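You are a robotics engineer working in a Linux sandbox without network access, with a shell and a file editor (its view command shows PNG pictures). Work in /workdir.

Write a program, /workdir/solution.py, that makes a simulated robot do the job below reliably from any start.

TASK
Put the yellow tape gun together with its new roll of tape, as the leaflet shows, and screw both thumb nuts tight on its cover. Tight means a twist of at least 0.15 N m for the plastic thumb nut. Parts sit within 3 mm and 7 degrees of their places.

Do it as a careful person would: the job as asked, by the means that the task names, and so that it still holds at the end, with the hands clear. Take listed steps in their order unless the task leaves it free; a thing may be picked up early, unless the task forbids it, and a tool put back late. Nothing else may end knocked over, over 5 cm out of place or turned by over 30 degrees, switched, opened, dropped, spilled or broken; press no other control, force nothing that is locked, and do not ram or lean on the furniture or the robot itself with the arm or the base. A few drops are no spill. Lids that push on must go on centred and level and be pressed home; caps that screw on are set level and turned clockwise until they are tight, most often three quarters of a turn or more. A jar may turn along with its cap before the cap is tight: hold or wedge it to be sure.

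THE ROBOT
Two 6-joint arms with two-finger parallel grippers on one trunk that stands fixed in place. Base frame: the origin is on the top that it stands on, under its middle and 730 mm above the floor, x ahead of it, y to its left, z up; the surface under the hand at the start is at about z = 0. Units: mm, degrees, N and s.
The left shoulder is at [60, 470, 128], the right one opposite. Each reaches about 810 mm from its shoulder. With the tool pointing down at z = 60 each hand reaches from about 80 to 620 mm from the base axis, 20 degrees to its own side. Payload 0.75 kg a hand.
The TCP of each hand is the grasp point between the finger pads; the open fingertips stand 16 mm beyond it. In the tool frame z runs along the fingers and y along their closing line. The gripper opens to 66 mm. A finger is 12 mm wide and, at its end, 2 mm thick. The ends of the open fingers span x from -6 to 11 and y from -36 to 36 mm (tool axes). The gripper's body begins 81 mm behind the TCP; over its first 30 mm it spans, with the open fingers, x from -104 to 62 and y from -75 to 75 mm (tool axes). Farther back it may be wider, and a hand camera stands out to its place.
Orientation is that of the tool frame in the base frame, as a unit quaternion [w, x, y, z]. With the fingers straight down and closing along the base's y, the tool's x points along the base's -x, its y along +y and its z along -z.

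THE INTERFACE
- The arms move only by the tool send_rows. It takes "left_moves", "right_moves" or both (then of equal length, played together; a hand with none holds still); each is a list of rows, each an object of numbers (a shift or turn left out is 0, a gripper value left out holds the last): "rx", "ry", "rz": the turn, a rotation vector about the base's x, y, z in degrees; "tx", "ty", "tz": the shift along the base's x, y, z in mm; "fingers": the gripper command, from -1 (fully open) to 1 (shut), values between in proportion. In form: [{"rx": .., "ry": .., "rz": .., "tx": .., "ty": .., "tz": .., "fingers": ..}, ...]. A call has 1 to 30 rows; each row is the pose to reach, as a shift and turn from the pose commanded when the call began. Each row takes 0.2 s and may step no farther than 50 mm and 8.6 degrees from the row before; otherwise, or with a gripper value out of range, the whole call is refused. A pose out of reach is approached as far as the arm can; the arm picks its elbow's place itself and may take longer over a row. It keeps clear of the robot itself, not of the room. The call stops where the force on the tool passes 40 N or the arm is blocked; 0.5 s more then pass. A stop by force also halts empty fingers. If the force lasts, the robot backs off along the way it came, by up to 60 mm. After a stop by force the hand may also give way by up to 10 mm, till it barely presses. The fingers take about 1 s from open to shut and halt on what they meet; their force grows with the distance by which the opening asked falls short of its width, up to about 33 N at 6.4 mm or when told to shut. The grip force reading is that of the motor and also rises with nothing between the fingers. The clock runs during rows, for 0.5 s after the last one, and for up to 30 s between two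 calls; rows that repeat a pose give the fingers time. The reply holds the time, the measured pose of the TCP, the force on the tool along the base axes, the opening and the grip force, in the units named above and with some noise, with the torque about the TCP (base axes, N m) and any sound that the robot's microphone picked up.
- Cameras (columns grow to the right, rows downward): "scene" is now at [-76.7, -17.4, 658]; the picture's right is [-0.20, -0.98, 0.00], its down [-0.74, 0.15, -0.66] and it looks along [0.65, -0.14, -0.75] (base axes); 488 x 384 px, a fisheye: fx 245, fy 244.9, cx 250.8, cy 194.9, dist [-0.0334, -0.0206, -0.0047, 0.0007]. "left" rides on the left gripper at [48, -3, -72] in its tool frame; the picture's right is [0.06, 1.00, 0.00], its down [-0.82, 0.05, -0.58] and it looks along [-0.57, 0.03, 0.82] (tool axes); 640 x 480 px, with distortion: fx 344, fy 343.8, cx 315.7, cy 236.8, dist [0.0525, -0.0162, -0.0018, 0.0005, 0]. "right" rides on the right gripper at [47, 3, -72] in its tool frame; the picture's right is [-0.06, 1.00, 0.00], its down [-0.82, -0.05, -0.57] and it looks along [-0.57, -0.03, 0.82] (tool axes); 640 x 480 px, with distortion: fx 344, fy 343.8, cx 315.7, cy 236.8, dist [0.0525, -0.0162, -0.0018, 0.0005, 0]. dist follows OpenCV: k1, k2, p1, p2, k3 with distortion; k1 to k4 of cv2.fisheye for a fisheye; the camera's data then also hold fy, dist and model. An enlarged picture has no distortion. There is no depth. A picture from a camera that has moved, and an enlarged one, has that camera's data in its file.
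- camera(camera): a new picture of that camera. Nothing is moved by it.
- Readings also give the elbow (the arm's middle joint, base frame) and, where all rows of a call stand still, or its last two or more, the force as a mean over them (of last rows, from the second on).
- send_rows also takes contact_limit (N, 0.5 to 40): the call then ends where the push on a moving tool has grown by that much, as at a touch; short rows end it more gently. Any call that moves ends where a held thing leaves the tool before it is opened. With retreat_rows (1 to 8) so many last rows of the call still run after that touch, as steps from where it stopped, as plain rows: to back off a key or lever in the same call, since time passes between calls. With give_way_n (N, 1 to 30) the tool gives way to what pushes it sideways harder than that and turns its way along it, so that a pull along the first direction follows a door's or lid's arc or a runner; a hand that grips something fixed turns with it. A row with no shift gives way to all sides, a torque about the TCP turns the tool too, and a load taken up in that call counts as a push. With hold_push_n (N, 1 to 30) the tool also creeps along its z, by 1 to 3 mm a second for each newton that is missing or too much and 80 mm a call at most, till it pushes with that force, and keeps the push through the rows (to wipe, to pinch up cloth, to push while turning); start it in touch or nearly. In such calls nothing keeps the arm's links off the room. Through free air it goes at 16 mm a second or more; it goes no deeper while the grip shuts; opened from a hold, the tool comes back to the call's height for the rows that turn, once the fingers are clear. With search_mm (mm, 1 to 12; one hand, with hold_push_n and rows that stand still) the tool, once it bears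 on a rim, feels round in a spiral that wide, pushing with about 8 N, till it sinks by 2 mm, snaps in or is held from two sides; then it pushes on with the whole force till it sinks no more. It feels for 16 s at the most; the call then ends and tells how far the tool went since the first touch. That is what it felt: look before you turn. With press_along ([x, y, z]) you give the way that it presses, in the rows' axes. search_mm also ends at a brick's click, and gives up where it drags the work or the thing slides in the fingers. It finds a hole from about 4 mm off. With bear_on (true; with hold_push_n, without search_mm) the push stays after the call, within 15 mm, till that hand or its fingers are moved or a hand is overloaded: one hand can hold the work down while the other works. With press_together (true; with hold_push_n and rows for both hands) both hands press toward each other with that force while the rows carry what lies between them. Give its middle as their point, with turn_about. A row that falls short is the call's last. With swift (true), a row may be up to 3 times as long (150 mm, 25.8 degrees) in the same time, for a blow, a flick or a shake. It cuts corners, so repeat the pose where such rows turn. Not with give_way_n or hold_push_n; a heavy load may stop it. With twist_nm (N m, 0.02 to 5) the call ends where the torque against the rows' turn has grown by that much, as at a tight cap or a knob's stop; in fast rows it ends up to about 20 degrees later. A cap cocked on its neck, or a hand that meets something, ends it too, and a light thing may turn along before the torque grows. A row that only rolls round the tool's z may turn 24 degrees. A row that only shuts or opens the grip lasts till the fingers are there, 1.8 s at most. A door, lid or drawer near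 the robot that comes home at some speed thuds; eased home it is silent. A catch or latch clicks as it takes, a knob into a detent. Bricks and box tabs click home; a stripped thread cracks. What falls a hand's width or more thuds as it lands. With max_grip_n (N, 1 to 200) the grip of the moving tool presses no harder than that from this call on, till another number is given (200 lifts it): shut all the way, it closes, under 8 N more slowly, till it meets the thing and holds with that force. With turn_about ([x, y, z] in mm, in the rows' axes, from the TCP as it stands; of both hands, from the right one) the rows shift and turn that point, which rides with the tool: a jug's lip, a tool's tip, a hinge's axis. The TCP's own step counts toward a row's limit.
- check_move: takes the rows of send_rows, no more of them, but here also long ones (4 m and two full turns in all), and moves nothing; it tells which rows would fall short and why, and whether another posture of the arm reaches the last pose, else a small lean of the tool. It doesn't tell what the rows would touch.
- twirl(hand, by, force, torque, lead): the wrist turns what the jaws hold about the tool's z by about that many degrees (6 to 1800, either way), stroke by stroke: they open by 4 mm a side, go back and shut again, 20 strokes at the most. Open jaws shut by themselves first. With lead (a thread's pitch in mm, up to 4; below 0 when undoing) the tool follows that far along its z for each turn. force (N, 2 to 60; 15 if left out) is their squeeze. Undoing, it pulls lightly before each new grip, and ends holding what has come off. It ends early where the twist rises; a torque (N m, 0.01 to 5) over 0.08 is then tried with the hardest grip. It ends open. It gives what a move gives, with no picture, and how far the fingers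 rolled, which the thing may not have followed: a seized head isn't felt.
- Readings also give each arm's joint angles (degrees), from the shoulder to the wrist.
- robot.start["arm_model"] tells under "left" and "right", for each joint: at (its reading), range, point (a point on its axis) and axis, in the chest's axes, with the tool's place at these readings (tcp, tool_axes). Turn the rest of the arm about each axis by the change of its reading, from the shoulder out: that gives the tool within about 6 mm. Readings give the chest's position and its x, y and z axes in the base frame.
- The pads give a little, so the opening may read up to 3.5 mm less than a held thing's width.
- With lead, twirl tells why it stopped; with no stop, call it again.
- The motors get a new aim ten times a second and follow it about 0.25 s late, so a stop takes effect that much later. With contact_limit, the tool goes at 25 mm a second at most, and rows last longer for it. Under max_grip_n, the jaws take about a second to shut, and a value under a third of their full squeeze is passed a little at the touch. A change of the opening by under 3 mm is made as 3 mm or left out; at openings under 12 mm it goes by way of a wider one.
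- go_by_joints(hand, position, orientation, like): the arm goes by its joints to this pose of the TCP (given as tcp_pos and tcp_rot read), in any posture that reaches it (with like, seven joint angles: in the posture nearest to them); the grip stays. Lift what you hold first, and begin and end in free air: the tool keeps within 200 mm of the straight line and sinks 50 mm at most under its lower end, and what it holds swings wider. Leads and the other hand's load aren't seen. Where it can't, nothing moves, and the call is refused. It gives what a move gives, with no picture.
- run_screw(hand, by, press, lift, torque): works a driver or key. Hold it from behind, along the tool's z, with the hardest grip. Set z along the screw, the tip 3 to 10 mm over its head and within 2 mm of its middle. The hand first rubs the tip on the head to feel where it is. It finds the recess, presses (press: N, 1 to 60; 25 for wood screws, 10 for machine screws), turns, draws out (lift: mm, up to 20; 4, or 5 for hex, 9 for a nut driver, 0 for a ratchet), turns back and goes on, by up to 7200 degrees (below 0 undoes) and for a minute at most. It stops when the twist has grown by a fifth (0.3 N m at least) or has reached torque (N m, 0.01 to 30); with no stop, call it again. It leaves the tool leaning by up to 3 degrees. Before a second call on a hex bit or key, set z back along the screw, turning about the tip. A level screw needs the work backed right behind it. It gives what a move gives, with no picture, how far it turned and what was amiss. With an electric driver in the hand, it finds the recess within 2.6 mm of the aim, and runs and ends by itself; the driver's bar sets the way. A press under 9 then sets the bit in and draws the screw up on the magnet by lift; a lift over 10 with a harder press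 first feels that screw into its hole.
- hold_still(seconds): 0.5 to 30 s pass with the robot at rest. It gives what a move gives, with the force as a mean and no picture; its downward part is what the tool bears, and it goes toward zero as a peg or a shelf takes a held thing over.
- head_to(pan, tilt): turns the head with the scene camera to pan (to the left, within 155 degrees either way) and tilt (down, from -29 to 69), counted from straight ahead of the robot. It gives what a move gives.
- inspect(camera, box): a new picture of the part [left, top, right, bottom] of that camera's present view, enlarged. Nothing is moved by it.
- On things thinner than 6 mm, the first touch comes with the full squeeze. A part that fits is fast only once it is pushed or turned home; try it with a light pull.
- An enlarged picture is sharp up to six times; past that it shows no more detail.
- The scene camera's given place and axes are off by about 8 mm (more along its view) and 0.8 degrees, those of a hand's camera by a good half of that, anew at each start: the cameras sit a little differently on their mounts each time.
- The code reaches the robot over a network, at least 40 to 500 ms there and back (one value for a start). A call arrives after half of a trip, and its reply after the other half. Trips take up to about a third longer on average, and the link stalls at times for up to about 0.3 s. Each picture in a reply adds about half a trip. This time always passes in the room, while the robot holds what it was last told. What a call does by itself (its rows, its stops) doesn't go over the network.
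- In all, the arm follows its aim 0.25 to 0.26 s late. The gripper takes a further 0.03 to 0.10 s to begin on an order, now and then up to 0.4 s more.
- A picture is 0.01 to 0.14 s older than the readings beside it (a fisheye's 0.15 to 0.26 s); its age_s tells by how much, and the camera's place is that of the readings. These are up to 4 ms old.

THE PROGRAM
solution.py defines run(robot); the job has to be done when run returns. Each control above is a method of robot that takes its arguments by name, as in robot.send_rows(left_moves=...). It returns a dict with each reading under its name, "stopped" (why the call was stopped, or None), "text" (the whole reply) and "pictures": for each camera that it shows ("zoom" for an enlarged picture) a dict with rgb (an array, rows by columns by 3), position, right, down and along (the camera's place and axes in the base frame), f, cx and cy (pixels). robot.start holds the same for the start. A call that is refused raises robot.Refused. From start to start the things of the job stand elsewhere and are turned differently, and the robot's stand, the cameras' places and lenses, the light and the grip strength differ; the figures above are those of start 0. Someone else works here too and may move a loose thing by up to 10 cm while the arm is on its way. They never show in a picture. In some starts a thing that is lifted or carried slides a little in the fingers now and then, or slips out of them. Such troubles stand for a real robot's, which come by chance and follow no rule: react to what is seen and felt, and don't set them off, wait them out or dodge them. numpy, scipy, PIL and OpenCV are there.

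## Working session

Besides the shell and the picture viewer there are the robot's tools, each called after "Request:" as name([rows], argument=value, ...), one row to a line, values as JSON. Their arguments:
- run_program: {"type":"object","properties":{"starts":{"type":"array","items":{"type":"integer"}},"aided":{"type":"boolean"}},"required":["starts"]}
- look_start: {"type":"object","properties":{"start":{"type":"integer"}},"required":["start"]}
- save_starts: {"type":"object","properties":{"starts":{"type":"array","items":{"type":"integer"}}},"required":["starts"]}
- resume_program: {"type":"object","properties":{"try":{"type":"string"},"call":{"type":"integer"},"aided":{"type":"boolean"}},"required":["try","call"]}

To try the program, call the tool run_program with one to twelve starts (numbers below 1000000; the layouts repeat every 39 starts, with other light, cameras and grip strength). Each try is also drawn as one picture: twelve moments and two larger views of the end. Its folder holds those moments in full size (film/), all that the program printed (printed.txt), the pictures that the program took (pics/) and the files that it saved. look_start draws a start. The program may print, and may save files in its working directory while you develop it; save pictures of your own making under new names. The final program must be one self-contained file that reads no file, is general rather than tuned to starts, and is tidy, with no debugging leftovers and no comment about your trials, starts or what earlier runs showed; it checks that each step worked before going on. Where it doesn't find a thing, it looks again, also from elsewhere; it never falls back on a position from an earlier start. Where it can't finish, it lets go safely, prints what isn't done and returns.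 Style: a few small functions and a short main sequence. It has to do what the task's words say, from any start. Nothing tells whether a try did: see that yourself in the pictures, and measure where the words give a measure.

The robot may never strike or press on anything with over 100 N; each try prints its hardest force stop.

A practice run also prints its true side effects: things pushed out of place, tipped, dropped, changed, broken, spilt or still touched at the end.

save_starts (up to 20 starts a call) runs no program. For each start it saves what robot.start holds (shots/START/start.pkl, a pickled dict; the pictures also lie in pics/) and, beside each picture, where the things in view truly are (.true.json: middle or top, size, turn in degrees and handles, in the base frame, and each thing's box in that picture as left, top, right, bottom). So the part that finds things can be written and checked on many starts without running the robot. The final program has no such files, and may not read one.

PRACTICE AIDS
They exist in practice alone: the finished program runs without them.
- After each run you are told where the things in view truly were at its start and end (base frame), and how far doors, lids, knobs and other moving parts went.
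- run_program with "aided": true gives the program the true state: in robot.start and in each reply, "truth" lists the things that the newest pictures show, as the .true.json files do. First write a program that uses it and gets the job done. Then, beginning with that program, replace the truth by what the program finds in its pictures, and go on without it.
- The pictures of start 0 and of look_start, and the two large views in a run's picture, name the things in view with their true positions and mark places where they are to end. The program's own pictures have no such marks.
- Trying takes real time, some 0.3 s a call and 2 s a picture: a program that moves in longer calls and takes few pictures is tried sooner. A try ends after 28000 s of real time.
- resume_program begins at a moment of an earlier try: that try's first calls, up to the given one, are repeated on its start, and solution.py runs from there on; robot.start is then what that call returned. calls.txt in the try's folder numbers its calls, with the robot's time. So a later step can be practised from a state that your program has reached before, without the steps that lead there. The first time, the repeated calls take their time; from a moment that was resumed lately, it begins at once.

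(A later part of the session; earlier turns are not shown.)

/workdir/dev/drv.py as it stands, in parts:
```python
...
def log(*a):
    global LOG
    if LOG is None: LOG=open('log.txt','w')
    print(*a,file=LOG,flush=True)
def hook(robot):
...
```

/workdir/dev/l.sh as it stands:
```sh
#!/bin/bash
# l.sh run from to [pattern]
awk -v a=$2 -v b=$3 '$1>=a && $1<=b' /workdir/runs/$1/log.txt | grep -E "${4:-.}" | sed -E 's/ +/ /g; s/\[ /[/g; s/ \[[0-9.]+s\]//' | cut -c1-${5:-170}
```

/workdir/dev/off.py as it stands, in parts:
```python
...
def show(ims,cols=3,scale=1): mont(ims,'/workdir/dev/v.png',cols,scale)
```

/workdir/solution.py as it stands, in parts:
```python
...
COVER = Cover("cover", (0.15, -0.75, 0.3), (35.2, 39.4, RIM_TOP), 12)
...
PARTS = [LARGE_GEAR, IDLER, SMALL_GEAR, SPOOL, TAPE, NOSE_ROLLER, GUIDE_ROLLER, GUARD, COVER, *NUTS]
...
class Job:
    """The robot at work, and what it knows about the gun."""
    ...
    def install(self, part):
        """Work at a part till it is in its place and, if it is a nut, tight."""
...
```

Request:
run_program(starts=[1044,1045,1048,1049,1050,1052])

```text
start 1044: the program ran to its end; ended at 1285 s after 801 calls; force stops 0; side effects: none; picture: runs/033_start1044/film.png
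truly, at the start (base frame, mm): large reel gear middle [253.0, -406.0, 22.0], turned -163.0 degrees; idler gear middle [262.0, 16.0, 22.0], turned -150.0 degrees; small winding gear middle [388.0, -322.0, 22.0], turned -26.0 degrees; adhesive tape roll middle [471.0, -421.0, 17.0], turned 15.0 degrees; take-up spool middle [466.0, -322.0, 18.0], turned -177.0 degrees; nose roller middle [193.0, -225.0, 21.0], turned -122.0 degrees; reel guard middle [153.0, 11.0, 9.0], turned 4.0 degrees; tape gun cover middle [370.0, 277.0, 19.0], turned 173.0 degrees; plastic thumb nut middle [182.0, 162.0, 11.0], turned 30.0 degrees; plastic thumb nut middle [129.0, 54.0, 5.0], turned 24.0 degrees; wooden stamp middle [290.0, 670.0, 11.0], turned -82.0 degrees; white tray middle [230.0, -680.0, 14.0], turned -90.0 degrees; tape gun body middle [386.0, -92.0, 30.0], turned -90.0 degrees; box leaflet middle [518.0, 830.0, 133.0], turned -90.0 degrees
truly, at the end (base frame, mm): idler gear middle [362.0, -56.0, 26.0], turned 70.0 degrees; adhesive tape roll middle [380.0, -95.0, 27.0], turned -60.0 degrees; nose roller middle [347.0, 41.0, 25.0], turned -112.0 degrees; reel guard middle [428.0, -77.0, 23.0], turned -91.0 degrees; tape gun cover middle [387.0, -50.0, 45.0], turned -91.0 degrees; plastic thumb nut middle [375.0, 9.0, 45.0], turned 136.0 degrees; wooden stamp middle [290.0, 670.0, 11.0], turned -82.0 degrees; white tray middle [230.0, -680.0, 14.0], turned -90.0 degrees; paint pot middle [60.0, -690.0, 24.0], turned -90.0 degrees; tape gun body middle [386.0, -93.0, 30.0], turned -91.0 degrees; box leaflet middle [518.0, 830.0, 133.0], turned -90.0 degrees
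Trying again: the large gear is not where it should be.
The tape gun is put together and both thumb nuts are tight.

start 1045: the program ran to its end; ended at 1104 s after 830 calls; force stops 0; side effects: none; picture: runs/033_start1045/film.png
truly, at the start (base frame, mm): large reel gear middle [291.0, -544.0, 22.0], turned -137.0 degrees; idler gear middle [279.0, -367.0, 22.0], turned -26.0 degrees; small winding gear middle [394.0, -486.0, 22.0], turned -72.0 degrees; adhesive tape roll middle [490.0, -483.0, 17.0], turned -96.0 degrees; take-up spool middle [458.0, -564.0, 18.0], turned 165.0 degrees; nose roller middle [161.0, 83.0, 10.0], turned 11.0 degrees; reel guard middle [255.0, -57.0, 20.0], turned -176.0 degrees; tape gun cover middle [395.0, 170.0, 19.0], turned -150.0 degrees; plastic thumb nut middle [146.0, -160.0, 5.0], turned -73.0 degrees; plastic thumb nut middle [177.0, -26.0, 5.0], turned 145.0 degrees; wooden stamp middle [290.0, 570.0, 11.0], turned -82.0 degrees; box leaflet middle [519.0, 730.0, 133.0], turned -90.0 degrees; tape gun body middle [386.0, -192.0, 30.0], turned -90.0 degrees; grey project board middle [345.0, -180.0, 13.0], turned -90.0 degrees; tape gun leaflet middle [610.0, -180.0, 133.0], turned -90.0 degrees
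truly, at the end (base frame, mm): idler gear middle [362.0, -156.0, 26.0], turned 161.0 degrees; small winding gear middle [385.0, -133.0, 26.0], turned -41.0 degrees; adhesive tape roll middle [379.0, -195.0, 27.0], turned -65.0 degrees; take-up spool middle [385.0, -133.0, 28.0], turned 143.0 degrees; guide roller middle [344.0, -117.0, 25.0], turned -73.0 degrees; nose roller middle [347.0, -59.0, 25.0], turned 177.0 degrees; reel guard middle [427.0, -178.0, 23.0], turned 89.0 degrees; tape gun cover middle [386.0, -150.0, 45.0], turned -91.0 degrees; plastic thumb nut middle [374.0, -92.0, 45.0], turned 119.0 degrees; wooden stamp middle [290.0, 570.0, 11.0], turned -82.0 degrees; tape gun body middle [386.0, -193.0, 30.0], turned -90.0 degrees; box leaflet middle [519.0, 730.0, 133.0], turned -90.0 degrees; grey project board middle [345.0, -180.0, 13.0], turned -90.0 degrees; white tray middle [230.0, -780.0, 14.0], turned -90.0 degrees; tape gun leaflet middle [610.0, -180.0, 133.0], turned -90.0 degrees
The tape gun is put together and both thumb nuts are tight.

start 1048: the program ran to its end; ended at 1213 s after 796 calls; force stops 0; side effects: none; picture: runs/033_start1048/film.png
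truly, at the start (base frame, mm): large reel gear middle [254.0, -351.0, 22.0], turned 38.0 degrees; idler gear middle [176.0, -203.0, 16.0], turned 66.0 degrees; small winding gear middle [434.0, -462.0, 22.0], turned 163.0 degrees; adhesive tape roll middle [407.0, -353.0, 17.0], turned 6.0 degrees; take-up spool middle [511.0, -395.0, 13.0], turned -10.0 degrees; nose roller middle [169.0, -342.0, 10.0], turned -100.0 degrees; reel guard middle [237.0, 254.0, 20.0], turned 28.0 degrees; tape gun cover middle [419.0, 254.0, 19.0], turned -83.0 degrees; plastic thumb nut middle [151.0, -112.0, 5.0], turned -164.0 degrees; plastic thumb nut middle [272.0, 119.0, 16.0], turned -42.0 degrees; wooden stamp middle [290.0, 670.0, 11.0], turned -82.0 degrees; tape gun body middle [386.0, -92.0, 30.0], turned -90.0 degrees; grey project board middle [345.0, -80.0, 13.0], turned -90.0 degrees; box leaflet middle [518.0, 830.0, 133.0], turned -90.0 degrees; white tray middle [230.0, -680.0, 14.0], turned -90.0 degrees
truly, at the end (base frame, mm): idler gear middle [361.0, -54.0, 26.0], turned 12.0 degrees; adhesive tape roll middle [379.0, -94.0, 27.0], turned -9.0 degrees; nose roller middle [346.0, 43.0, 25.0], turned 98.0 degrees; reel guard middle [427.0, -75.0, 23.0], turned 90.0 degrees; tape gun cover middle [387.0, -49.0, 45.0], turned -90.0 degrees; plastic thumb nut middle [374.0, 11.0, 45.0], turned 166.0 degrees; wooden stamp middle [290.0, 670.0, 11.0], turned -82.0 degrees; white tray middle [230.0, -680.0, 14.0], turned -90.0 degrees; paint pot middle [60.0, -690.0, 24.0], turned -90.0 degrees; tape gun body middle [386.0, -90.0, 30.0], turned -90.0 degrees; box leaflet middle [518.0, 830.0, 133.0], turned -90.0 degrees
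The tape gun is put together and both thumb nuts are tight.

start 1049: the program ran to its end; ended at 1229 s after 842 calls; force stops 0; side effects: none; picture: runs/033_start1049/film.png
truly, at the start (base frame, mm): large reel gear middle [255.0, -355.0, 22.0], turned 89.0 degrees; idler gear middle [175.0, -152.0, 16.0], turned 19.0 degrees; small winding gear middle [378.0, -389.0, 22.0], turned 88.0 degrees; adhesive tape roll middle [299.0, -531.0, 14.0], turned -7.0 degrees; take-up spool middle [470.0, -426.0, 18.0], turned -25.0 degrees; guide roller middle [257.0, -73.0, 21.0], turned 31.0 degrees; nose roller middle [217.0, -43.0, 21.0], turned 16.0 degrees; reel guard middle [198.0, 81.0, 20.0], turned 63.0 degrees; tape gun cover middle [424.0, 205.0, 19.0], turned -161.0 degrees; plastic thumb nut middle [264.0, 116.0, 16.0], turned 138.0 degrees; plastic thumb nut middle [209.0, 166.0, 16.0], turned 11.0 degrees; wooden stamp middle [290.0, 620.0, 11.0], turned -82.0 degrees; box leaflet middle [518.0, 780.0, 133.0], turned -90.0 degrees; tape gun body middle [386.0, -142.0, 30.0], turned -90.0 degrees; grey project board middle [345.0, -130.0, 13.0], turned -90.0 degrees
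truly, at the end (base frame, mm): large reel gear middle [381.0, -146.0, 26.0], turned 80.0 degrees; idler gear middle [363.0, -106.0, 26.0], turned -80.0 degrees; small winding gear middle [387.0, -83.0, 26.0], turned 111.0 degrees; adhesive tape roll middle [381.0, -146.0, 27.0], turned -149.0 degrees; take-up spool middle [387.0, -84.0, 28.0], turned -19.0 degrees; guide roller middle [345.0, -67.0, 25.0], turned -107.0 degrees; reel guard middle [428.0, -128.0, 23.0], turned -91.0 degrees; tape gun cover middle [387.0, -100.0, 45.0], turned -90.0 degrees; plastic thumb nut middle [376.0, -42.0, 45.0], turned -148.0 degrees; wooden stamp middle [290.0, 620.0, 11.0], turned -82.0 degrees; white tray middle [230.0, -730.0, 14.0], turned -90.0 degrees; tape gun body middle [386.0, -143.0, 30.0], turned -91.0 degrees; box leaflet middle [518.0, 780.0, 133.0], turned -90.0 degrees; grey project board middle [345.0, -130.0, 13.0], turned -90.0 degrees
The tape gun is put together and both thumb nuts are tight.

start 1050: the program ran to its end; ended at 714 s after 623 calls; force stops 0; side effects: none; picture: runs/033_start1050/film.png
truly, at the start (base frame, mm): large reel gear middle [199.0, -414.0, 22.0], turned -156.0 degrees; idler gear middle [274.0, -341.0, 22.0], turned 54.0 degrees; small winding gear middle [458.0, -429.0, 22.0], turned 105.0 degrees; adhesive tape roll middle [442.0, -556.0, 17.0], turned -144.0 degrees; take-up spool middle [370.0, -490.0, 18.0], turned -108.0 degrees; guide roller middle [214.0, -511.0, 21.0], turned -43.0 degrees; nose roller middle [150.0, 68.0, 10.0], turned -12.0 degrees; reel guard middle [207.0, -165.0, 20.0], turned -12.0 degrees; tape gun cover middle [414.0, 173.0, 19.0], turned 85.0 degrees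; plastic thumb nut middle [219.0, 22.0, 16.0], turned -168.0 degrees; plastic thumb nut middle [257.0, -88.0, 16.0], turned 135.0 degrees; wooden stamp middle [290.0, 570.0, 11.0], turned -82.0 degrees; box leaflet middle [518.0, 730.0, 133.0], turned -90.0 degrees; tape gun body middle [386.0, -192.0, 30.0], turned -90.0 degrees; grey project board middle [345.0, -180.0, 13.0], turned -90.0 degrees
truly, at the end (base frame, mm): large reel gear middle [380.0, -196.0, 26.0], turned -164.0 degrees; idler gear middle [362.0, -157.0, 26.0], turned 72.0 degrees; small winding gear middle [386.0, -133.0, 26.0], turned -45.0 degrees; adhesive tape roll middle [380.0, -195.0, 27.0], turned -147.0 degrees; take-up spool middle [386.0, -132.0, 28.0], turned 105.0 degrees; nose roller middle [346.0, -60.0, 25.0], turned 67.0 degrees; reel guard middle [428.0, -178.0, 23.0], turned 90.0 degrees; tape gun cover middle [365.0, -12.0, 35.0], turned 136.0 degrees; plastic thumb nut middle [219.0, 22.0, 16.0], turned -168.0 degrees; plastic thumb nut middle [257.0, -88.0, 16.0], turned 135.0 degrees; wooden stamp middle [290.0, 570.0, 11.0], turned -82.0 degrees; tape gun body middle [386.0, -193.0, 30.0], turned -90.0 degrees; box leaflet middle [518.0, 730.0, 133.0], turned -90.0 degrees; grey project board middle [345.0, -180.0, 13.0], turned -90.0 degrees; white tray middle [230.0, -780.0, 14.0], turned -90.0 degrees; tape gun leaflet middle [610.0, -180.0, 133.0], turned -90.0 degrees
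Trying again: the right arm halted: stopped in row 20 (right hand): the held thing left the tool; the commanded pose is now the measured one.
Stopped: the cover is nowhere in sight. Not yet fast in the gun: cover, thumb nut, thumb nut

start 1052: the program ran to its end; ended at 1225 s after 864 calls; force stops 0; side effects: none; picture: runs/033_start1052/film.png
truly, at the start (base frame, mm): large reel gear middle [147.0, -252.0, 11.0], turned -1.0 degrees; idler gear middle [231.0, -213.0, 22.0], turned -58.0 degrees; small winding gear middle [347.0, -427.0, 19.0], turned 24.0 degrees; adhesive tape roll middle [495.0, -370.0, 17.0], turned 159.0 degrees; take-up spool middle [398.0, -260.0, 18.0], turned 167.0 degrees; nose roller middle [160.0, 189.0, 10.0], turned 8.0 degrees; reel guard middle [259.0, 246.0, 20.0], turned -131.0 degrees; tape gun cover middle [450.0, 292.0, 19.0], turned 166.0 degrees; plastic thumb nut middle [212.0, 256.0, 16.0], turned -149.0 degrees; plastic thumb nut middle [175.0, 129.0, 5.0], turned -154.0 degrees; grey project board middle [345.0, -30.0, 13.0], turned -90.0 degrees; tape gun body middle [386.0, -42.0, 30.0], turned -90.0 degrees; tape gun leaflet middle [618.0, -41.0, 133.0], turned -90.0 degrees
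truly, at the end (base frame, mm): idler gear middle [361.0, -5.0, 26.0], turned -49.0 degrees; adhesive tape roll middle [380.0, -44.0, 27.0], turned 157.0 degrees; nose roller middle [346.0, 92.0, 25.0], turned -8.0 degrees; reel guard middle [427.0, -26.0, 23.0], turned 90.0 degrees; tape gun cover middle [386.0, 2.0, 45.0], turned -90.0 degrees; plastic thumb nut middle [374.0, 60.0, 45.0], turned -65.0 degrees; white tray middle [230.0, -630.0, 14.0], turned -90.0 degrees; wooden stamp middle [290.0, 720.0, 11.0], turned -82.0 degrees; paint pot middle [60.0, -640.0, 24.0], turned -90.0 degrees
Trying again: the thumb nut is not where it should be.
The tape gun is put together and both thumb nuts are tight.
```

```bash
cd /workdir && tail -75 runs/033_start1050/calls.txt | tr '\n' ';' ; echo; ls runs/033_start1050/pics | grep png | tail -70 | tr '\n' ' '; cat dev/pv.py; cat dev/res.py; cat dev/drv.py; cat dev/off.py; cat dev/drop.py
```

```text
549 656.5 s inspect;550 656.7 s inspect;551 659.2 s go_by_joints;552 659.3 s check_move;553 664.3 s send_rows;554 664.4 s inspect;555 664.5 s inspect;556 664.6 s inspect;557 665.3 s inspect;558 665.6 s inspect;559 665.9 s inspect;560 666.2 s inspect;561 666.5 s inspect;562 666.8 s inspect;563 669.3 s go_by_joints;564 669.3 s check_move;565 674.9 s send_rows;566 675.0 s inspect;567 675.1 s inspect;568 675.3 s inspect;569 676.0 s inspect;570 676.3 s inspect;571 676.7 s inspect;572 677.0 s inspect;573 677.3 s inspect;574 677.6 s inspect;575 679.9 s go_by_joints;576 680.0 s check_move;577 683.4 s send_rows;578 683.5 s inspect;579 683.7 s inspect;580 683.8 s inspect;581 684.6 s inspect;582 684.9 s inspect;583 685.2 s inspect;584 685.5 s inspect;585 685.9 s inspect;586 686.2 s inspect;587 688.1 s go_by_joints;588 688.2 s check_move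;589 691.0 s send_rows;590 691.1 s inspect;591 691.2 s inspect;592 691.4 s inspect;593 692.1 s inspect;594 692.4 s inspect;595 692.7 s inspect;596 693.0 s inspect;597 693.3 s inspect;598 693.6 s inspect;599 695.4 s go_by_joints;600 695.5 s check_move;601 699.5 s send_rows;602 699.5 s inspect;603 699.6 s inspect;604 699.8 s inspect;605 700.7 s inspect;606 701.0 s inspect;607 701.3 s inspect;608 701.6 s inspect;609 701.9 s inspect;610 702.2 s inspect;611 704.2 s go_by_joints;612 704.2 s check_move;613 709.0 s send_rows;614 709.1 s inspect;615 709.2 s inspect;616 709.4 s inspect;617 710.0 s inspect;618 710.3 s inspect;619 710.6 s inspect;620 711.0 s inspect;621 711.3 s inspect;622 711.6 s inspect;623 713.6 s go_by_joints;
576_zoom.png 577_zoom.png 578_zoom.png 579_zoom.png 580_zoom.png 581_zoom.png 582_zoom.png 586_zoom.png 587_zoom.png 588_zoom.png 589_zoom.png 590_zoom.png 591_zoom.png 592_zoom.png 593_zoom.png 594_zoom.png 599_zoom.png 600_zoom.png 601_zoom.png 602_zoom.png 603_zoom.png 604_zoom.png 605_zoom.png 606_zoom.png 607_zoom.png 611_zoom.png 612_zoom.png 613_zoom.png 614_zoom.png 615_zoom.png 616_zoom.png 617_zoom.png 618_zoom.png 619_zoom.png 623_zoom.png 624_zoom.png 625_zoom.png 626_zoom.png 627_zoom.png 628_zoom.png 629_zoom.png 630_zoom.png 631_zoom.png 635_zoom.png 636_zoom.png 637_zoom.png 638_zoom.png 639_zoom.png 640_zoom.png 641_zoom.png 642_zoom.png 643_zoom.png 648_zoom.png 649_zoom.png 650_zoom.png 651_zoom.png 652_zoom.png 653_zoom.png 654_zoom.png 655_zoom.png 656_zoom.png 660_zoom.png 661_zoom.png 662_zoom.png 663_zoom.png 664_zoom.png 665_zoom.png 666_zoom.png 667_zoom.png 668_zoom.png """pv.py run n n n : show the looks with these call numbers, with the matches drawn"""
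from off import *
d=glob.glob('/workdir/runs/'+sys.argv[1])[0]; L={l.n:l for l in looks(d)}; ims=[]
for n in map(int,sys.argv[2:]):
    l=L[n] if n>0 else list(L.values())[n]; p=l.get(); it=[]
    if 'match' in l.notes:
        m=l.notes['match']; part=PARTS[m['part']] if m['part']>=0 else Stud(); it=[(part,m['pose'])]+([(part.rim,m['pose'])] if part is COVER else [])
    im=draw(p,it); cv2.putText(im,str(l.n),(4,16),0,.6,(255,0,0),2); ims.append(im)
show(ims,3 if len(ims)!=4 else 2,.75 if len(ims)>2 else 1)
import sys,os,glob; sys.path.insert(0,'/workdir/dev')
from drv import *
import traceback
def run(robot):
    robot=hook(robot)
    start=int(os.getcwd().split('start')[-1].split('_')[0])
    job=restore({18:'/workdir/runs/028_start18/state670.pkl',15:'/workdir/runs/028_start15/state132.pkl',20:'/workdir/runs/028_start20/state326.pkl'}[start],robot)
    job.misses=[]; job.upturned=False
    try: job.install(next(p for p in PARTS if p not in job.seated)); log(robot.n,'PRINT ok')
    except Exception: log('PRINT',traceback.format_exc())
"""development helpers round the program"""
import sys,time; sys.path.insert(0,'/workdir/dev')
import tg; from tg import *; from rec import Rec
np.set_printoptions(precision=2,suppress=True,linewidth=200)
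LOG=None
def log(*a):
    global LOG
    if LOG is None: LOG=open('log.txt','w')
    print(*a,file=LOG,flush=True)
def hook(robot):
    robot=Rec(robot)
    mv=Arm.move
    def move(s,goal,*a,**k):
        q0=s.joints; mv(s,goal,*a,**k); robot.note('move',name=s.name,q0=q0,goal=s.joints_for(goal),q=s.joints); log(robot.n,s.name,'move',goal[:3,3].round(0),'err',gap(goal,s.pose),'dq',s.joints-s.joints_for(goal))
    Arm.move=move
    ln=Arm.learn
    def learn(s,p,*a,**k):
        before=s.camera_pose; t=time.process_time(); ok=ln(s,p,*a,**k)
        log(robot.n,s.name,'learn',ok,'pred',gap(before,p.pose),'res',gap(s.camera_pose,p.pose),'mount',s.errors[1],round(time.process_time()-t,2)); return ok
    Arm.learn=learn
    lk=Camera.look
    def look(s,*a,**k):
        p=lk(s,*a,**k); p.n=robot.n; robot.note('look',pose=p.pose,name=s.name,tool=getattr(s,'pose',None),opening=getattr(s,'opening',None)); return p
    Camera.look=look
    def wrapf(name,fn,owner=tg):
        f=getattr(owner,name)
        def g(*a,**k):
            t=time.process_time(); r=f(*a,**k); log(robot.n,name,*fn(r,*a,**k),f'[{time.process_time()-t:.1f}s]'); return r
        setattr(owner,name,g)
    tilt=lambda p:round(float(angle_between(p[:3,2],Z)),1)
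    def loc(r,part,p,g,reach):
        robot.note('match',part=PARTS.index(part) if part in PARTS else -1,pose=r.pose); return part.name,r.pose[:3,3],'tilt',tilt(r.pose),'share',round(r.share,2),r.count,'from guess',gap(g[len(g)//2],r.pose) if len(g) in(1,7) else ''
    wrapf('locate',loc)
    wrapf('settle',lambda r,part,m,p:(part.name,r[:3,3],tilt(r)))
    wrapf('plan_move',lambda r,arms,rel,part,pose,*a:('=====',part.name,r.arm.name,'final',r.final,'w',r.width,'target',r.target[:3,3],'q take',r.arm.joints_for(pose@r.grasp).round(),'q put',r.arm.joints_for(r.target@r.grasp).round(),'pitch',180-tilt(r.grasp)))
    wrapf('in_hand',lambda r,arm,part,held:(part.name,r[:3,3],'change',gap(held,r),'open',arm.opening))
    wrapf('steer',lambda r,s,held,goal,tol:("left",gap(goal,s.pose@held)),Arm)
    def dip(r,s,held,h): return 'at',(s.pose@held)[:3,3],'wanted z',round(h,1)
    wrapf('dip',dip,Arm)
    wrapf('arrive',lambda r,s,goal:(gap(goal,s.pose),),Arm)
    od=Arm.order
    def order(s,c,**k):
        try: return od(s,c,**k)
        except Trouble as t: log(robot.n,'REFUSED',t); raise
    Arm.order=order
    wrapf('reaches',lambda r,s,p:(s.name,r),Arm)
    wrapf('fingers',lambda r,s,o,**k:(o,s.opening),Arm)
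    wrapf('find_seat',lambda r,s,arm,part:(r[:3,3],'body',gap(np.eye(4),s.body)),Job)
    wrapf('lower',lambda r,arm,part,held,seat:(gap(seat,arm.pose@held)[:3],))
    wrapf('follow_board',lambda r,s:(s.base[:3,3],s.camera_pose[:3,3]),Head)
    wrapf('roll',lambda r,s,a:(round(a),'tq',s.torque,s.opening,s.pose[:3,3].round(1)),Arm)
    tg.print=lambda *a:log(robot.n,'PRINT',*a)
    tp=Job.bring
    def try_part(s,*a,**k): save(s,f'state{robot.n}.pkl'); log(robot.n,'STATE saved'); return tp(s,*a,**k)
    Job.bring=try_part
    return robot
import pickle
class P(pickle.Pickler):
    def persistent_id(s,o): return 'robot' if isinstance(o,Rec) else PARTS.index(o) if isinstance(o,Part) else None
def save(o,f):
    with open(f,'wb') as h: P(h).dump(o)
def restore(f,robot):
    class U(pickle.Unpickler):
        def persistent_load(s,i): return robot if i=='robot' else PARTS[i]
    return U(open(f,'rb')).load()
"""offline helpers"""
import sys,time,pickle,glob; sys.path.insert(0,'/workdir/dev')
import tg; from tg import *; from rec import load; from mont import mont
np.set_printoptions(precision=2,suppress=True,linewidth=200)
class Lazy:
    def __init__(s,n,shot,note,truth): s.n=n; s.shot=shot; s.truth=truth; s.__dict__.update(note)
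    def get(s):
        p=Picture(dict(s.shot,rgb=cv2.imread(s.shot['file'])[...,::-1]),s.pose); p.n=s.n; p.name=s.name; p.tool=s.tool
        if s.tool is not None:
            for hull, side in product(FINGER_HULLS, (1, -1)): p.hide(apply(s.tool, (hull + s.opening / 2 * Y) * [1, side, 1]))
        return p
def looks(d):
    out=[]; tag=None
    for e in load(d):
        if e[1]=='inspect': shot=e[3]['pictures']['zoom']; truth=e[3].get('truth')
        elif e[1]=='note' and e[2]=='look': out.append(Lazy(e[0],shot,e[3],truth)); out[-1].tag=tag; out[-1].notes={}
        elif e[1]=='note' and e[2]=='tag': tag=e[3]['what']
        elif e[1]=='note' and out: out[-1].notes[e[2]]=e[3]
    return out
def draw(p,items=(),gamma=1,scale=1):
    im=np.ascontiguousarray((255*(p.rgb/255)**gamma).astype('u1'))
    if scale!=1: im=cv2.resize(im,None,fx=scale,fy=scale,interpolation=cv2.INTER_CUBIC)
    for k,(shape,pose) in enumerate(items):
        P=apply(pose,shape.edges(apply(inverse(pose),p.eye))[0]); P=P[p.shows(P)] if len(P) else P
        for u in (p.pixels(P)+.5)*scale-.5: cv2.circle(im,tuple((u*16).astype(int)),14,[(255,0,0),(0,255,0),(0,80,255),(255,0,255)][k%4],-1,cv2.LINE_AA,4)
    return im
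def show(ims,cols=3,scale=1): mont(ims,'/workdir/dev/v.png',cols,scale)
import sys,os; sys.path.insert(0,'/workdir/dev')
from drv import *
import traceback
def run(robot):
    robot=hook(robot)
    start=int(os.getcwd().split('start')[-1])
    todo={13:[0,9],15:[1,8],18:[4,10],20:[5,7],21:[3,6],23:[2]}[start%39]
    fs=Job.find_seat
    def find_seat(s,arm,part):
        if PARTS.index(part) in todo and part not in s.seated:
            todo.remove(PARTS.index(part)); arm.fingers(66); arm.fingers(0); raise Trouble('DROPPED ON PURPOSE')
        return fs(s,arm,part)
    Job.find_seat=find_seat
    try: tg.run(robot)
    except Exception: log('PRINT',traceback.format_exc())
```

View /workdir/runs/033_start1050/film.png

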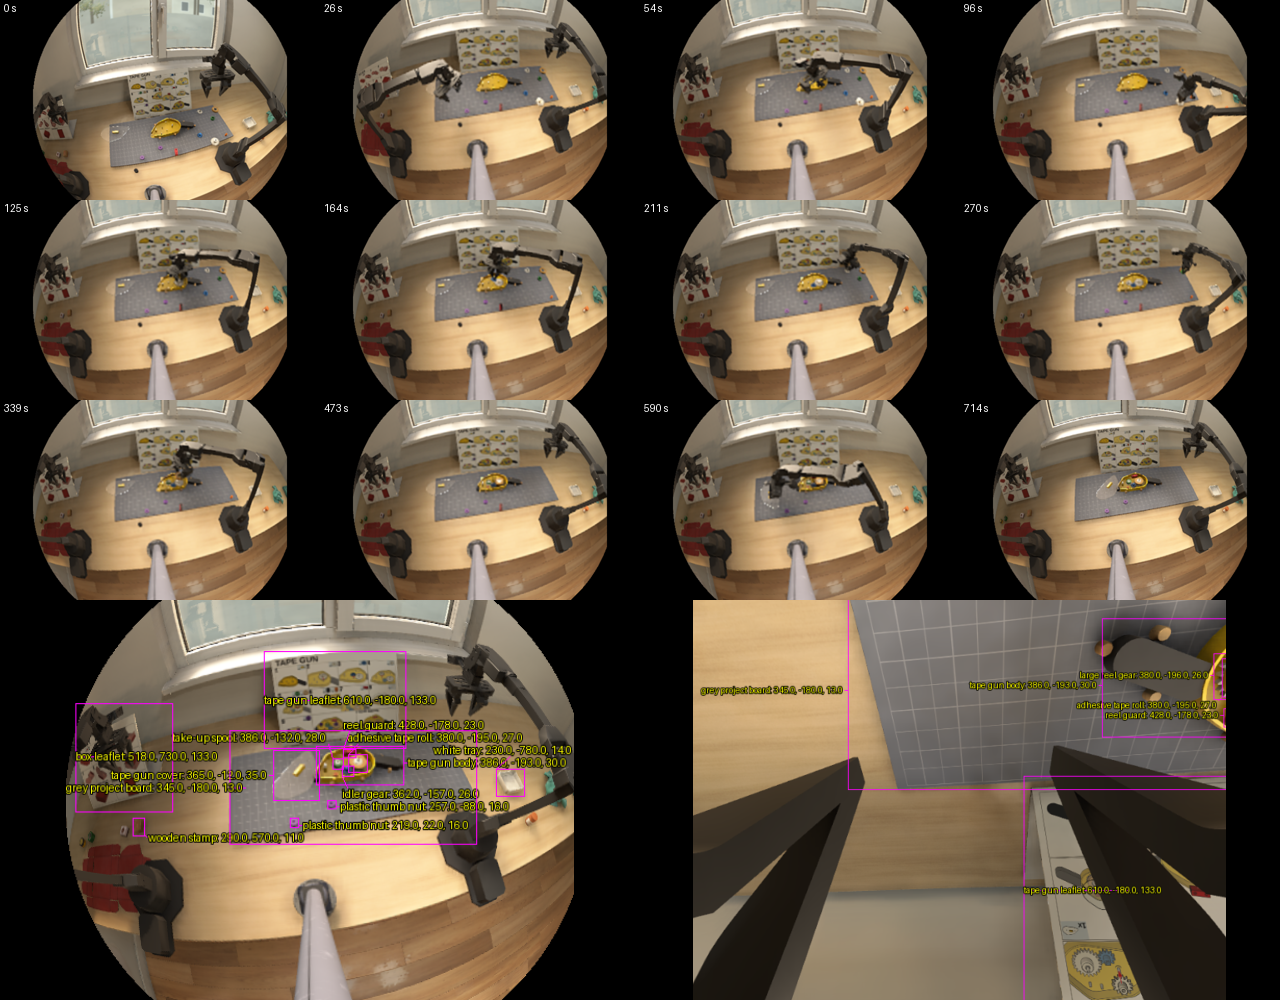

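```bash
cd /workdir && sed -n 495,535p runs/033_start1050/calls.txt | tr '\n' ';' ; echo; ls runs/033_start1050/pics | grep png | tail -105 | head -40 | tr '\n' ' '; cat > dev/res.py <<'EOF'
import sys,os,glob; sys.path.insert(0,'/workdir/dev')
from drv import *
import traceback
def run(robot):
    robot=hook(robot)
    try:
        job=Job(robot); job.seated={p:p.seat for p in PARTS[:8]}
        job.install(COVER); log(robot.n,'PRINT ok')
    except Exception: log('PRINT',traceback.format_exc())
EOF
cp solution.py dev/good_v1.py
```

```text
495 616.0 s inspect;496 617.0 s inspect;497 617.3 s inspect;498 617.6 s inspect;499 617.9 s inspect;500 618.1 s inspect;501 618.5 s inspect;502 618.7 s inspect;503 618.9 s inspect;504 619.1 s check_move;505 624.5 s send_rows;506 624.6 s inspect;507 624.7 s inspect;508 624.8 s inspect;509 625.6 s inspect;510 625.9 s inspect;511 626.3 s inspect;512 626.6 s inspect;513 626.9 s inspect;514 627.2 s inspect;515 629.4 s go_by_joints;516 629.5 s check_move;517 633.1 s send_rows;518 633.2 s inspect;519 633.3 s inspect;520 633.4 s inspect;521 634.2 s inspect;522 634.5 s inspect;523 634.8 s inspect;524 635.1 s inspect;525 635.4 s inspect;526 635.7 s inspect;527 637.6 s go_by_joints;528 637.7 s check_move;529 643.5 s send_rows;530 643.5 s inspect;531 643.7 s inspect;532 643.8 s inspect;533 644.6 s inspect;534 645.0 s inspect;535 645.5 s inspect;
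517_zoom.png 533_zoom.png 534_zoom.png 535_zoom.png 536_zoom.png 537_zoom.png 538_zoom.png 539_zoom.png 540_zoom.png 541_zoom.png 542_zoom.png 543_zoom.png 544_zoom.png 545_zoom.png 546_zoom.png 550_zoom.png 551_zoom.png 552_zoom.png 553_zoom.png 554_zoom.png 555_zoom.png 556_zoom.png 557_zoom.png 558_zoom.png 562_zoom.png 563_zoom.png 564_zoom.png 565_zoom.png 566_zoom.png 567_zoom.png 568_zoom.png 569_zoom.png 570_zoom.png 574_zoom.png 575_zoom.png 576_zoom.png 577_zoom.png 578_zoom.png 579_zoom.png 580_zoom.png 
```

```bash
cd /workdir && sed -n 465,495p runs/033_start1050/calls.txt | tr '\n' ';' ; cd dev; python3 - <<'EOF'
from off import *
ims=[cv2.imread(f'/workdir/runs/033_start1050/pics/{n}_zoom.png')[...,::-1].copy() for n in (539,540,551,553,563,565)]
show(ims,3,.75)
EOF
```

```text
465 569.6 s inspect;466 570.6 s inspect;467 570.9 s inspect;468 571.1 s inspect;469 571.4 s check_move;470 571.5 s check_move;471 577.6 s send_rows;472 578.3 s go_by_joints;473 580.6 s send_rows;474 580.7 s inspect;475 580.9 s inspect;476 582.3 s send_rows;477 584.2 s send_rows;478 586.6 s send_rows;479 588.4 s send_rows;480 589.9 s send_rows;481 592.7 s send_rows;482 594.6 s send_rows;483 599.4 s send_rows;484 605.1 s send_rows;485 606.3 s send_rows;486 609.0 s send_rows;487 611.3 s send_rows;488 613.2 s send_rows;489 615.1 s go_by_joints;490 615.2 s inspect;491 615.4 s inspect;492 615.5 s inspect;493 615.7 s inspect;494 615.8 s inspect;495 616.0 s inspect;
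```

View /workdir/dev/v.png

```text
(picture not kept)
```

```bash
cd /workdir && ls dev/good_v1.py && cp dev/res.py solution.py
```

```text
dev/good_v1.py
```

Request:
resume_program(try="033_start1050", call=489)

```text
start 1050: the program ran to its end; ended at 615 s after 0 calls; force stops 0; side effects: none; picture: runs/034_start1050/film.png
truly, at the start (base frame, mm): large reel gear middle [199.0, -414.0, 22.0], turned -156.0 degrees; idler gear middle [274.0, -341.0, 22.0], turned 54.0 degrees; small winding gear middle [458.0, -429.0, 22.0], turned 105.0 degrees; adhesive tape roll middle [442.0, -556.0, 17.0], turned -144.0 degrees; take-up spool middle [370.0, -490.0, 18.0], turned -108.0 degrees; guide roller middle [214.0, -511.0, 21.0], turned -43.0 degrees; nose roller middle [150.0, 68.0, 10.0], turned -12.0 degrees; reel guard middle [207.0, -165.0, 20.0], turned -12.0 degrees; tape gun cover middle [414.0, 173.0, 19.0], turned 85.0 degrees; plastic thumb nut middle [219.0, 22.0, 16.0], turned -168.0 degrees; plastic thumb nut middle [257.0, -88.0, 16.0], turned 135.0 degrees; wooden stamp middle [290.0, 570.0, 11.0], turned -82.0 degrees; box leaflet middle [518.0, 730.0, 133.0], turned -90.0 degrees; tape gun body middle [386.0, -192.0, 30.0], turned -90.0 degrees; grey project board middle [345.0, -180.0, 13.0], turned -90.0 degrees
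truly, at the end (base frame, mm): large reel gear middle [380.0, -196.0, 26.0], turned -164.0 degrees; idler gear middle [362.0, -157.0, 26.0], turned 72.0 degrees; adhesive tape roll middle [380.0, -195.0, 27.0], turned -147.0 degrees; take-up spool middle [386.0, -132.0, 28.0], turned 105.0 degrees; reel guard middle [428.0, -178.0, 23.0], turned 90.0 degrees; tape gun cover middle [365.0, -12.0, 35.0], turned 136.0 degrees; plastic thumb nut middle [219.0, 22.0, 16.0], turned -168.0 degrees; plastic thumb nut middle [257.0, -88.0, 16.0], turned 135.0 degrees; wooden stamp middle [290.0, 570.0, 11.0], turned -82.0 degrees; tape gun body middle [386.0, -193.0, 30.0], turned -90.0 degrees; box leaflet middle [518.0, 730.0, 133.0], turned -90.0 degrees; grey project board middle [345.0, -180.0, 13.0], turned -90.0 degrees; white tray middle [230.0, -780.0, 14.0], turned -90.0 degrees; tape gun leaflet middle [610.0, -180.0, 133.0], turned -90.0 degrees
```

```bash
cd /workdir && cp dev/good_v1.py solution.py; ls -d runs/034*; dev/l.sh 034_start1050 1 200 "locate cover|PRINT" 200 | head -70
```

```text
runs/034_start1050
```

```bash
cd /workdir && cat runs/034_start1050/log.txt; cat dev/rec.py; ls runs/033_start1050/pics | head -8; cat runs/033_start1050/pics/000_left.json; ls shots | head -3
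```

```text
PRINT Traceback (most recent call last):
  File "solution.py", line 7, in run
    job=Job(robot); job.seated={p:p.seat for p in PARTS[:8]}
  File "/workdir/dev/tg.py", line 1246, in __init__
    self.arms = [Arm(robot, name) for name in ("left", "right")]
                 ~~~^^^^^^^^^^^^^
  File "/workdir/dev/tg.py", line 687, in __init__
    super().__init__(robot, name)
    ~~~~~~~~~~~~~~~~^^^^^^^^^^^^^
  File "/workdir/dev/tg.py", line 187, in __init__
    self.robot, self.name, self.lens = robot, name, robot.start["pictures"][name]
                                                    ~~~~~~~~~~~~~~~~~~~~~~~^^^^^^
KeyError: 'left'

"""Development recorder: logs each call and its reply (without pixels)."""
import pickle, time
class Rec:
    def __init__(s, robot):
        s._r=robot; s.start=robot.start; s.Refused=robot.Refused; s.n=0; s._f=open('log.pkl','wb'); s._put('start',{},robot.start)
    def _put(s,name,kw,r):
        q={k:v for k,v in r.items() if k!='pictures'}
        q['pictures']={c:{k:v for k,v in p.items() if k!='rgb'} for c,p in r.get('pictures',{}).items()}
        pickle.dump((s.n,name,kw,q,time.time()),s._f); s._f.flush()
    def note(s,tag,**kw):
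        pickle.dump((s.n,'note',tag,kw,time.time()),s._f); s._f.flush()
    def __getattr__(s,name):
        f=getattr(s._r,name)
        def g(**kw):
            r=f(**kw); s.n+=1; s._put(name,kw,r); return r
        return g
def load(d):
    out=[]
    with open(d+'/log.pkl','rb') as f:
        while True:
            try: out.append(pickle.load(f))
            except Exception: break
    import glob
    files=sorted((f for f in glob.glob(d+'/pics/*.png') if not f.split('/')[-1].startswith('000_')),key=lambda f:int(f.split('/')[-1].split('_')[0]))
    want=[p for e in out if e[1] not in('start','note') for p in e[3]['pictures'].values()]
    files=files[max(0,len(files)-len(want)):] if len(files)>len(want)+1 else files
    for p,f in zip(want,files): p['file']=f
    return out
def pic(e):
    import cv2
    p=dict(next(iter(e[3]['pictures'].values()))); p['rgb']=cv2.imread(p['file'])[...,::-1].copy(); return p
000_left.json
000_left.png
000_right.json
000_right.png
000_scene.json
000_scene.png
005_scene.json
005_scene.png
{"position": [348.5, 468.4, 275.7], "right": [-0.0571, 0.9984, 0.0001], "down": [0.8218, 0.0469, 0.5678], "along": [0.5669, 0.0325, -0.8231], "f": 344.0, "cx": 315.7, "cy": 236.8, "fy": 343.8, "dist": [0.0525, -0.0162, -0.0018, 0.0005, 0], "model": "radial", "age_s": 0.047}0
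1
10
```

```bash
cd /workdir && cat > dev/res.py <<'EOF'
import sys,os,glob; sys.path.insert(0,'/workdir/dev')
from drv import *
import traceback
def run(robot):
    robot=hook(robot)
    try:
        robot.start=dict(robot.hold_still(seconds=1)); robot.start['pictures']={c:robot.camera(camera=c)['pictures'][c] for c in('left','right','scene')}
        job=Job(robot); job.seated={p:p.seat for p in PARTS[:8]}
        job.install(COVER); log(robot.n,'PRINT ok')
    except Exception: log('PRINT',traceback.format_exc())
EOF
cp dev/res.py solution.py
```

```text
(no output)
```

Request:
resume_program(try="033_start1050", call=489)

```text
start 1050: the program ran to its end; ended at 795 s after 183 calls; force stops 0; side effects: none; picture: runs/035_start1050/film.png
truly, at the start (base frame, mm): large reel gear middle [199.0, -414.0, 22.0], turned -156.0 degrees; idler gear middle [274.0, -341.0, 22.0], turned 54.0 degrees; small winding gear middle [458.0, -429.0, 22.0], turned 105.0 degrees; adhesive tape roll middle [442.0, -556.0, 17.0], turned -144.0 degrees; take-up spool middle [370.0, -490.0, 18.0], turned -108.0 degrees; guide roller middle [214.0, -511.0, 21.0], turned -43.0 degrees; nose roller middle [150.0, 68.0, 10.0], turned -12.0 degrees; reel guard middle [207.0, -165.0, 20.0], turned -12.0 degrees; tape gun cover middle [414.0, 173.0, 19.0], turned 85.0 degrees; plastic thumb nut middle [219.0, 22.0, 16.0], turned -168.0 degrees; plastic thumb nut middle [257.0, -88.0, 16.0], turned 135.0 degrees; wooden stamp middle [290.0, 570.0, 11.0], turned -82.0 degrees; box leaflet middle [518.0, 730.0, 133.0], turned -90.0 degrees; tape gun body middle [386.0, -192.0, 30.0], turned -90.0 degrees; grey project board middle [345.0, -180.0, 13.0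], turned -90.0 degrees
truly, at the end (base frame, mm): large reel gear middle [380.0, -196.0, 26.0], turned -164.0 degrees; idler gear middle [362.0, -157.0, 26.0], turned 72.0 degrees; small winding gear middle [386.0, -133.0, 26.0], turned -45.0 degrees; adhesive tape roll middle [380.0, -195.0, 27.0], turned -147.0 degrees; take-up spool middle [386.0, -132.0, 28.0], turned 105.0 degrees; nose roller middle [346.0, -60.0, 25.0], turned 67.0 degrees; reel guard middle [428.0, -178.0, 23.0], turned 90.0 degrees; tape gun cover middle [365.0, -12.0, 35.0], turned 136.0 degrees; plastic thumb nut middle [219.0, 22.0, 16.0], turned -168.0 degrees; plastic thumb nut middle [257.0, -88.0, 16.0], turned 135.0 degrees; wooden stamp middle [290.0, 570.0, 11.0], turned -82.0 degrees; tape gun body middle [386.0, -193.0, 30.0], turned -90.0 degrees; box leaflet middle [518.0, 730.0, 133.0], turned -90.0 degrees; grey project board middle [345.0, -180.0, 13.0], turned -90.0 degrees; white tray middle [230.0, -780.0, 14.0], turned -90.0 degrees; tape gun leaflet middle [610.0, -180.0, 133.0], turned -90.0 degrees
```

```bash
cd /workdir && cp dev/good_v1.py solution.py; ls -d runs/035*; dev/l.sh 035_start1050 1 200 "locate cover|PRINT" 200 | head -70
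```

```text
runs/035_start1050
56 locate cover [42.61 165.91 11.46] tilt 2.8 share 0.2 59 from guess
57 locate cover [36.02 164.61 19.38] tilt 1.6 share 0.21 63 from guess
58 locate cover [52.39 163.93 4.04] tilt 1.7 share 0.24 71 from guess
59 locate cover [-343.36 551.83 12.67] tilt 0.3 share 0.1 31 from guess
60 locate cover [-168.43 359.78 12.56] tilt 1.1 share 0.07 21 from guess
61 locate cover [248.12 -504.67 20.49] tilt 0.9 share 0.11 32 from guess
69 locate cover [26.72 8.64 19.56] tilt 0.2 share 0.24 59 from guess
70 locate cover [31.6 -32.16 -8.56] tilt 0.5 share 0.22 66 from guess
71 locate cover [24.63 169.4 39.71] tilt 0.1 share 0.28 47 from guess
72 locate cover [37.74 4.82 40.95] tilt 1.1 share 0.24 59 from guess
73 locate cover [12.16 -39.34 32.99] tilt 1.8 share 0.23 51 from guess
74 locate cover [52.85 151.18 -8.51] tilt 2.3 share 0.35 62 from guess
81 locate cover [-0.22 42.13 17.62] tilt 1.4 share 0.26 65 from guess
82 locate cover [61.05 218.37 -4.24] tilt 2.1 share 0.18 34 from guess
83 locate cover [-1.17 88.35 19.83] tilt 0.9 share 0.26 51 from guess
84 locate cover [-5.75 33.08 31.41] tilt 1.6 share 0.33 83 from guess
85 locate cover [20.96 -19.64 10.04] tilt 0.6 share 0.14 40 from guess
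86 locate cover [61.35 211.46 -0.95] tilt 2.4 share 0.2 38 from guess
93 locate cover [-142.58 -371.49 52.13] tilt 2.8 share 0.2 58 from guess
94 locate cover [14.81 -138.04 1.11] tilt 0.9 share 0.23 49 from guess
95 locate cover [-115.92 -531.87 -9.84] tilt 1.2 share 0.22 66 from guess
96 locate cover [0.61 115.67 10.92] tilt 1.0 share 0.31 33 from guess
97 locate cover [-144.26 -534.5 -10.43] tilt 0.9 share 0.25 73 from guess
98 locate cover [34.24 97.48 -11.57] tilt 0.7 share 0.23 28 from guess
105 locate cover [83.54 104.27 -9.21] tilt 1.5 share 0.24 45 from guess
106 locate cover [71.79 120.49 -0.99] tilt 0.0 share 0.29 54 from guess
107 locate cover [84.68 -177.63 3.7 ] tilt 1.4 share 0.29 85 from guess
108 locate cover [35.03 160.86 51.66] tilt 0.3 share 0.24 37 from guess
109 locate cover [83.25 -61.59 -14.91] tilt 1.2 share 0.25 75 from guess
110 locate cover [64.83 -92.63 -11.32] tilt 2.1 share 0.28 83 from guess
117 locate cover [-302.48 189.84 33.41] tilt 0.3 share 0.17 29 from guess
118 locate cover [59.33 181. 11.94] tilt 1.3 share 0.33 13 from guess
119 locate cover [77.58 189.79 -0.86] tilt 0.8 share 0.37 14 from guess
120 locate cover [1.57 142.95 29.39] tilt 1.1 share 0.22 17 from guess
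121 locate cover [-106.61 330.35 41.62] tilt 0.9 share 0.27 80 from guess
122 locate cover [-373.55 259.49 15.89] tilt 0.2 share 0.28 13 from guess
129 locate cover [38.78 -21.91 -8.77] tilt 1.8 share 0.22 52 from guess
130 locate cover [23.61 19.03 44.92] tilt 0.5 share 0.28 57 from guess
131 locate cover [64.45 -8.76 38.66] tilt 1.9 share 0.25 70 from guess
132 locate cover [39.3 -72.1 11.53] tilt 1.9 share 0.22 43 from guess
133 locate cover [49.23 157.56 -11.86] tilt 1.3 share 0.29 40 from guess
134 locate cover [-11.25 52.29 25.72] tilt 1.2 share 0.23 41 from guess
141 locate cover [32.77 49.2 10.64] tilt 1.2 share 0.2 44 from guess
142 locate cover [-24.82 -6.8 20.73] tilt 1.0 share 0.3 68 from guess
143 locate cover [64.72 104.29 5.54] tilt 1.4 share 0.27 49 from guess
144 locate cover [63.02 -49.52 14.55] tilt 0.9 share 0.19 56 from guess
145 locate cover [157.29 -212.59 19.05] tilt 0.9 share 0.23 26 from guess
146 locate cover [10.12 -30.32 -11.73] tilt 0.9 share 0.17 50 from guess
153 locate cover [4.59 -57.16 17.21] tilt 1.2 share 0.36 18 from guess
154 locate cover [8.5 -81.63 -1.19] tilt 0.5 share 0.35 57 from guess
155 locate cover [-30.73 -176.84 29.43] tilt 1.2 share 0.31 59 from guess
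156 locate cover [54.48 -1.81 -6.93] tilt 0.5 share 0.12 4 from guess
157 locate cover [-43.19 -386.63 21.33] tilt 0.4 share 0.14 18 from guess
158 locate cover [156.71 -349.36 -14.19] tilt 1.2 share 0.28 46 from guess
165 locate cover [47.49 140.39 8.89] tilt 2.1 share 0.31 50 from guess
166 locate cover [34.48 152.85 19.04] tilt 1.3 share 0.29 58 from guess
167 locate cover [92.09 26.82 49.96] tilt 1.7 share 0.24 45 from guess
168 locate cover [98.9 30.37 21.48] tilt 2.3 share 0.31 65 from guess
169 locate cover [42.89 147.85 14.27] tilt 1.4 share 0.35 56 from guess
170 locate cover [81.31 73.16 30.07] tilt 0.0 share 0.2 41 from guess
177 locate cover [35.8 168.64 24.23] tilt 1.8 share 0.31 88 from guess
178 locate cover [31.58 176.5 32.08] tilt 0.2 share 0.18 48 from guess
179 locate cover [28.39 105.01 10.81] tilt 0.7 share 0.23 46 from guess
180 locate cover [43. 166.82 26.74] tilt 2.2 share 0.25 68 from guess
181 locate cover [34.37 80.32 44.99] tilt 0.3 share 0.24 40 from guess
182 locate cover [97.45 52.37 14.46] tilt 3.3 share 0.34 52 from guess
```

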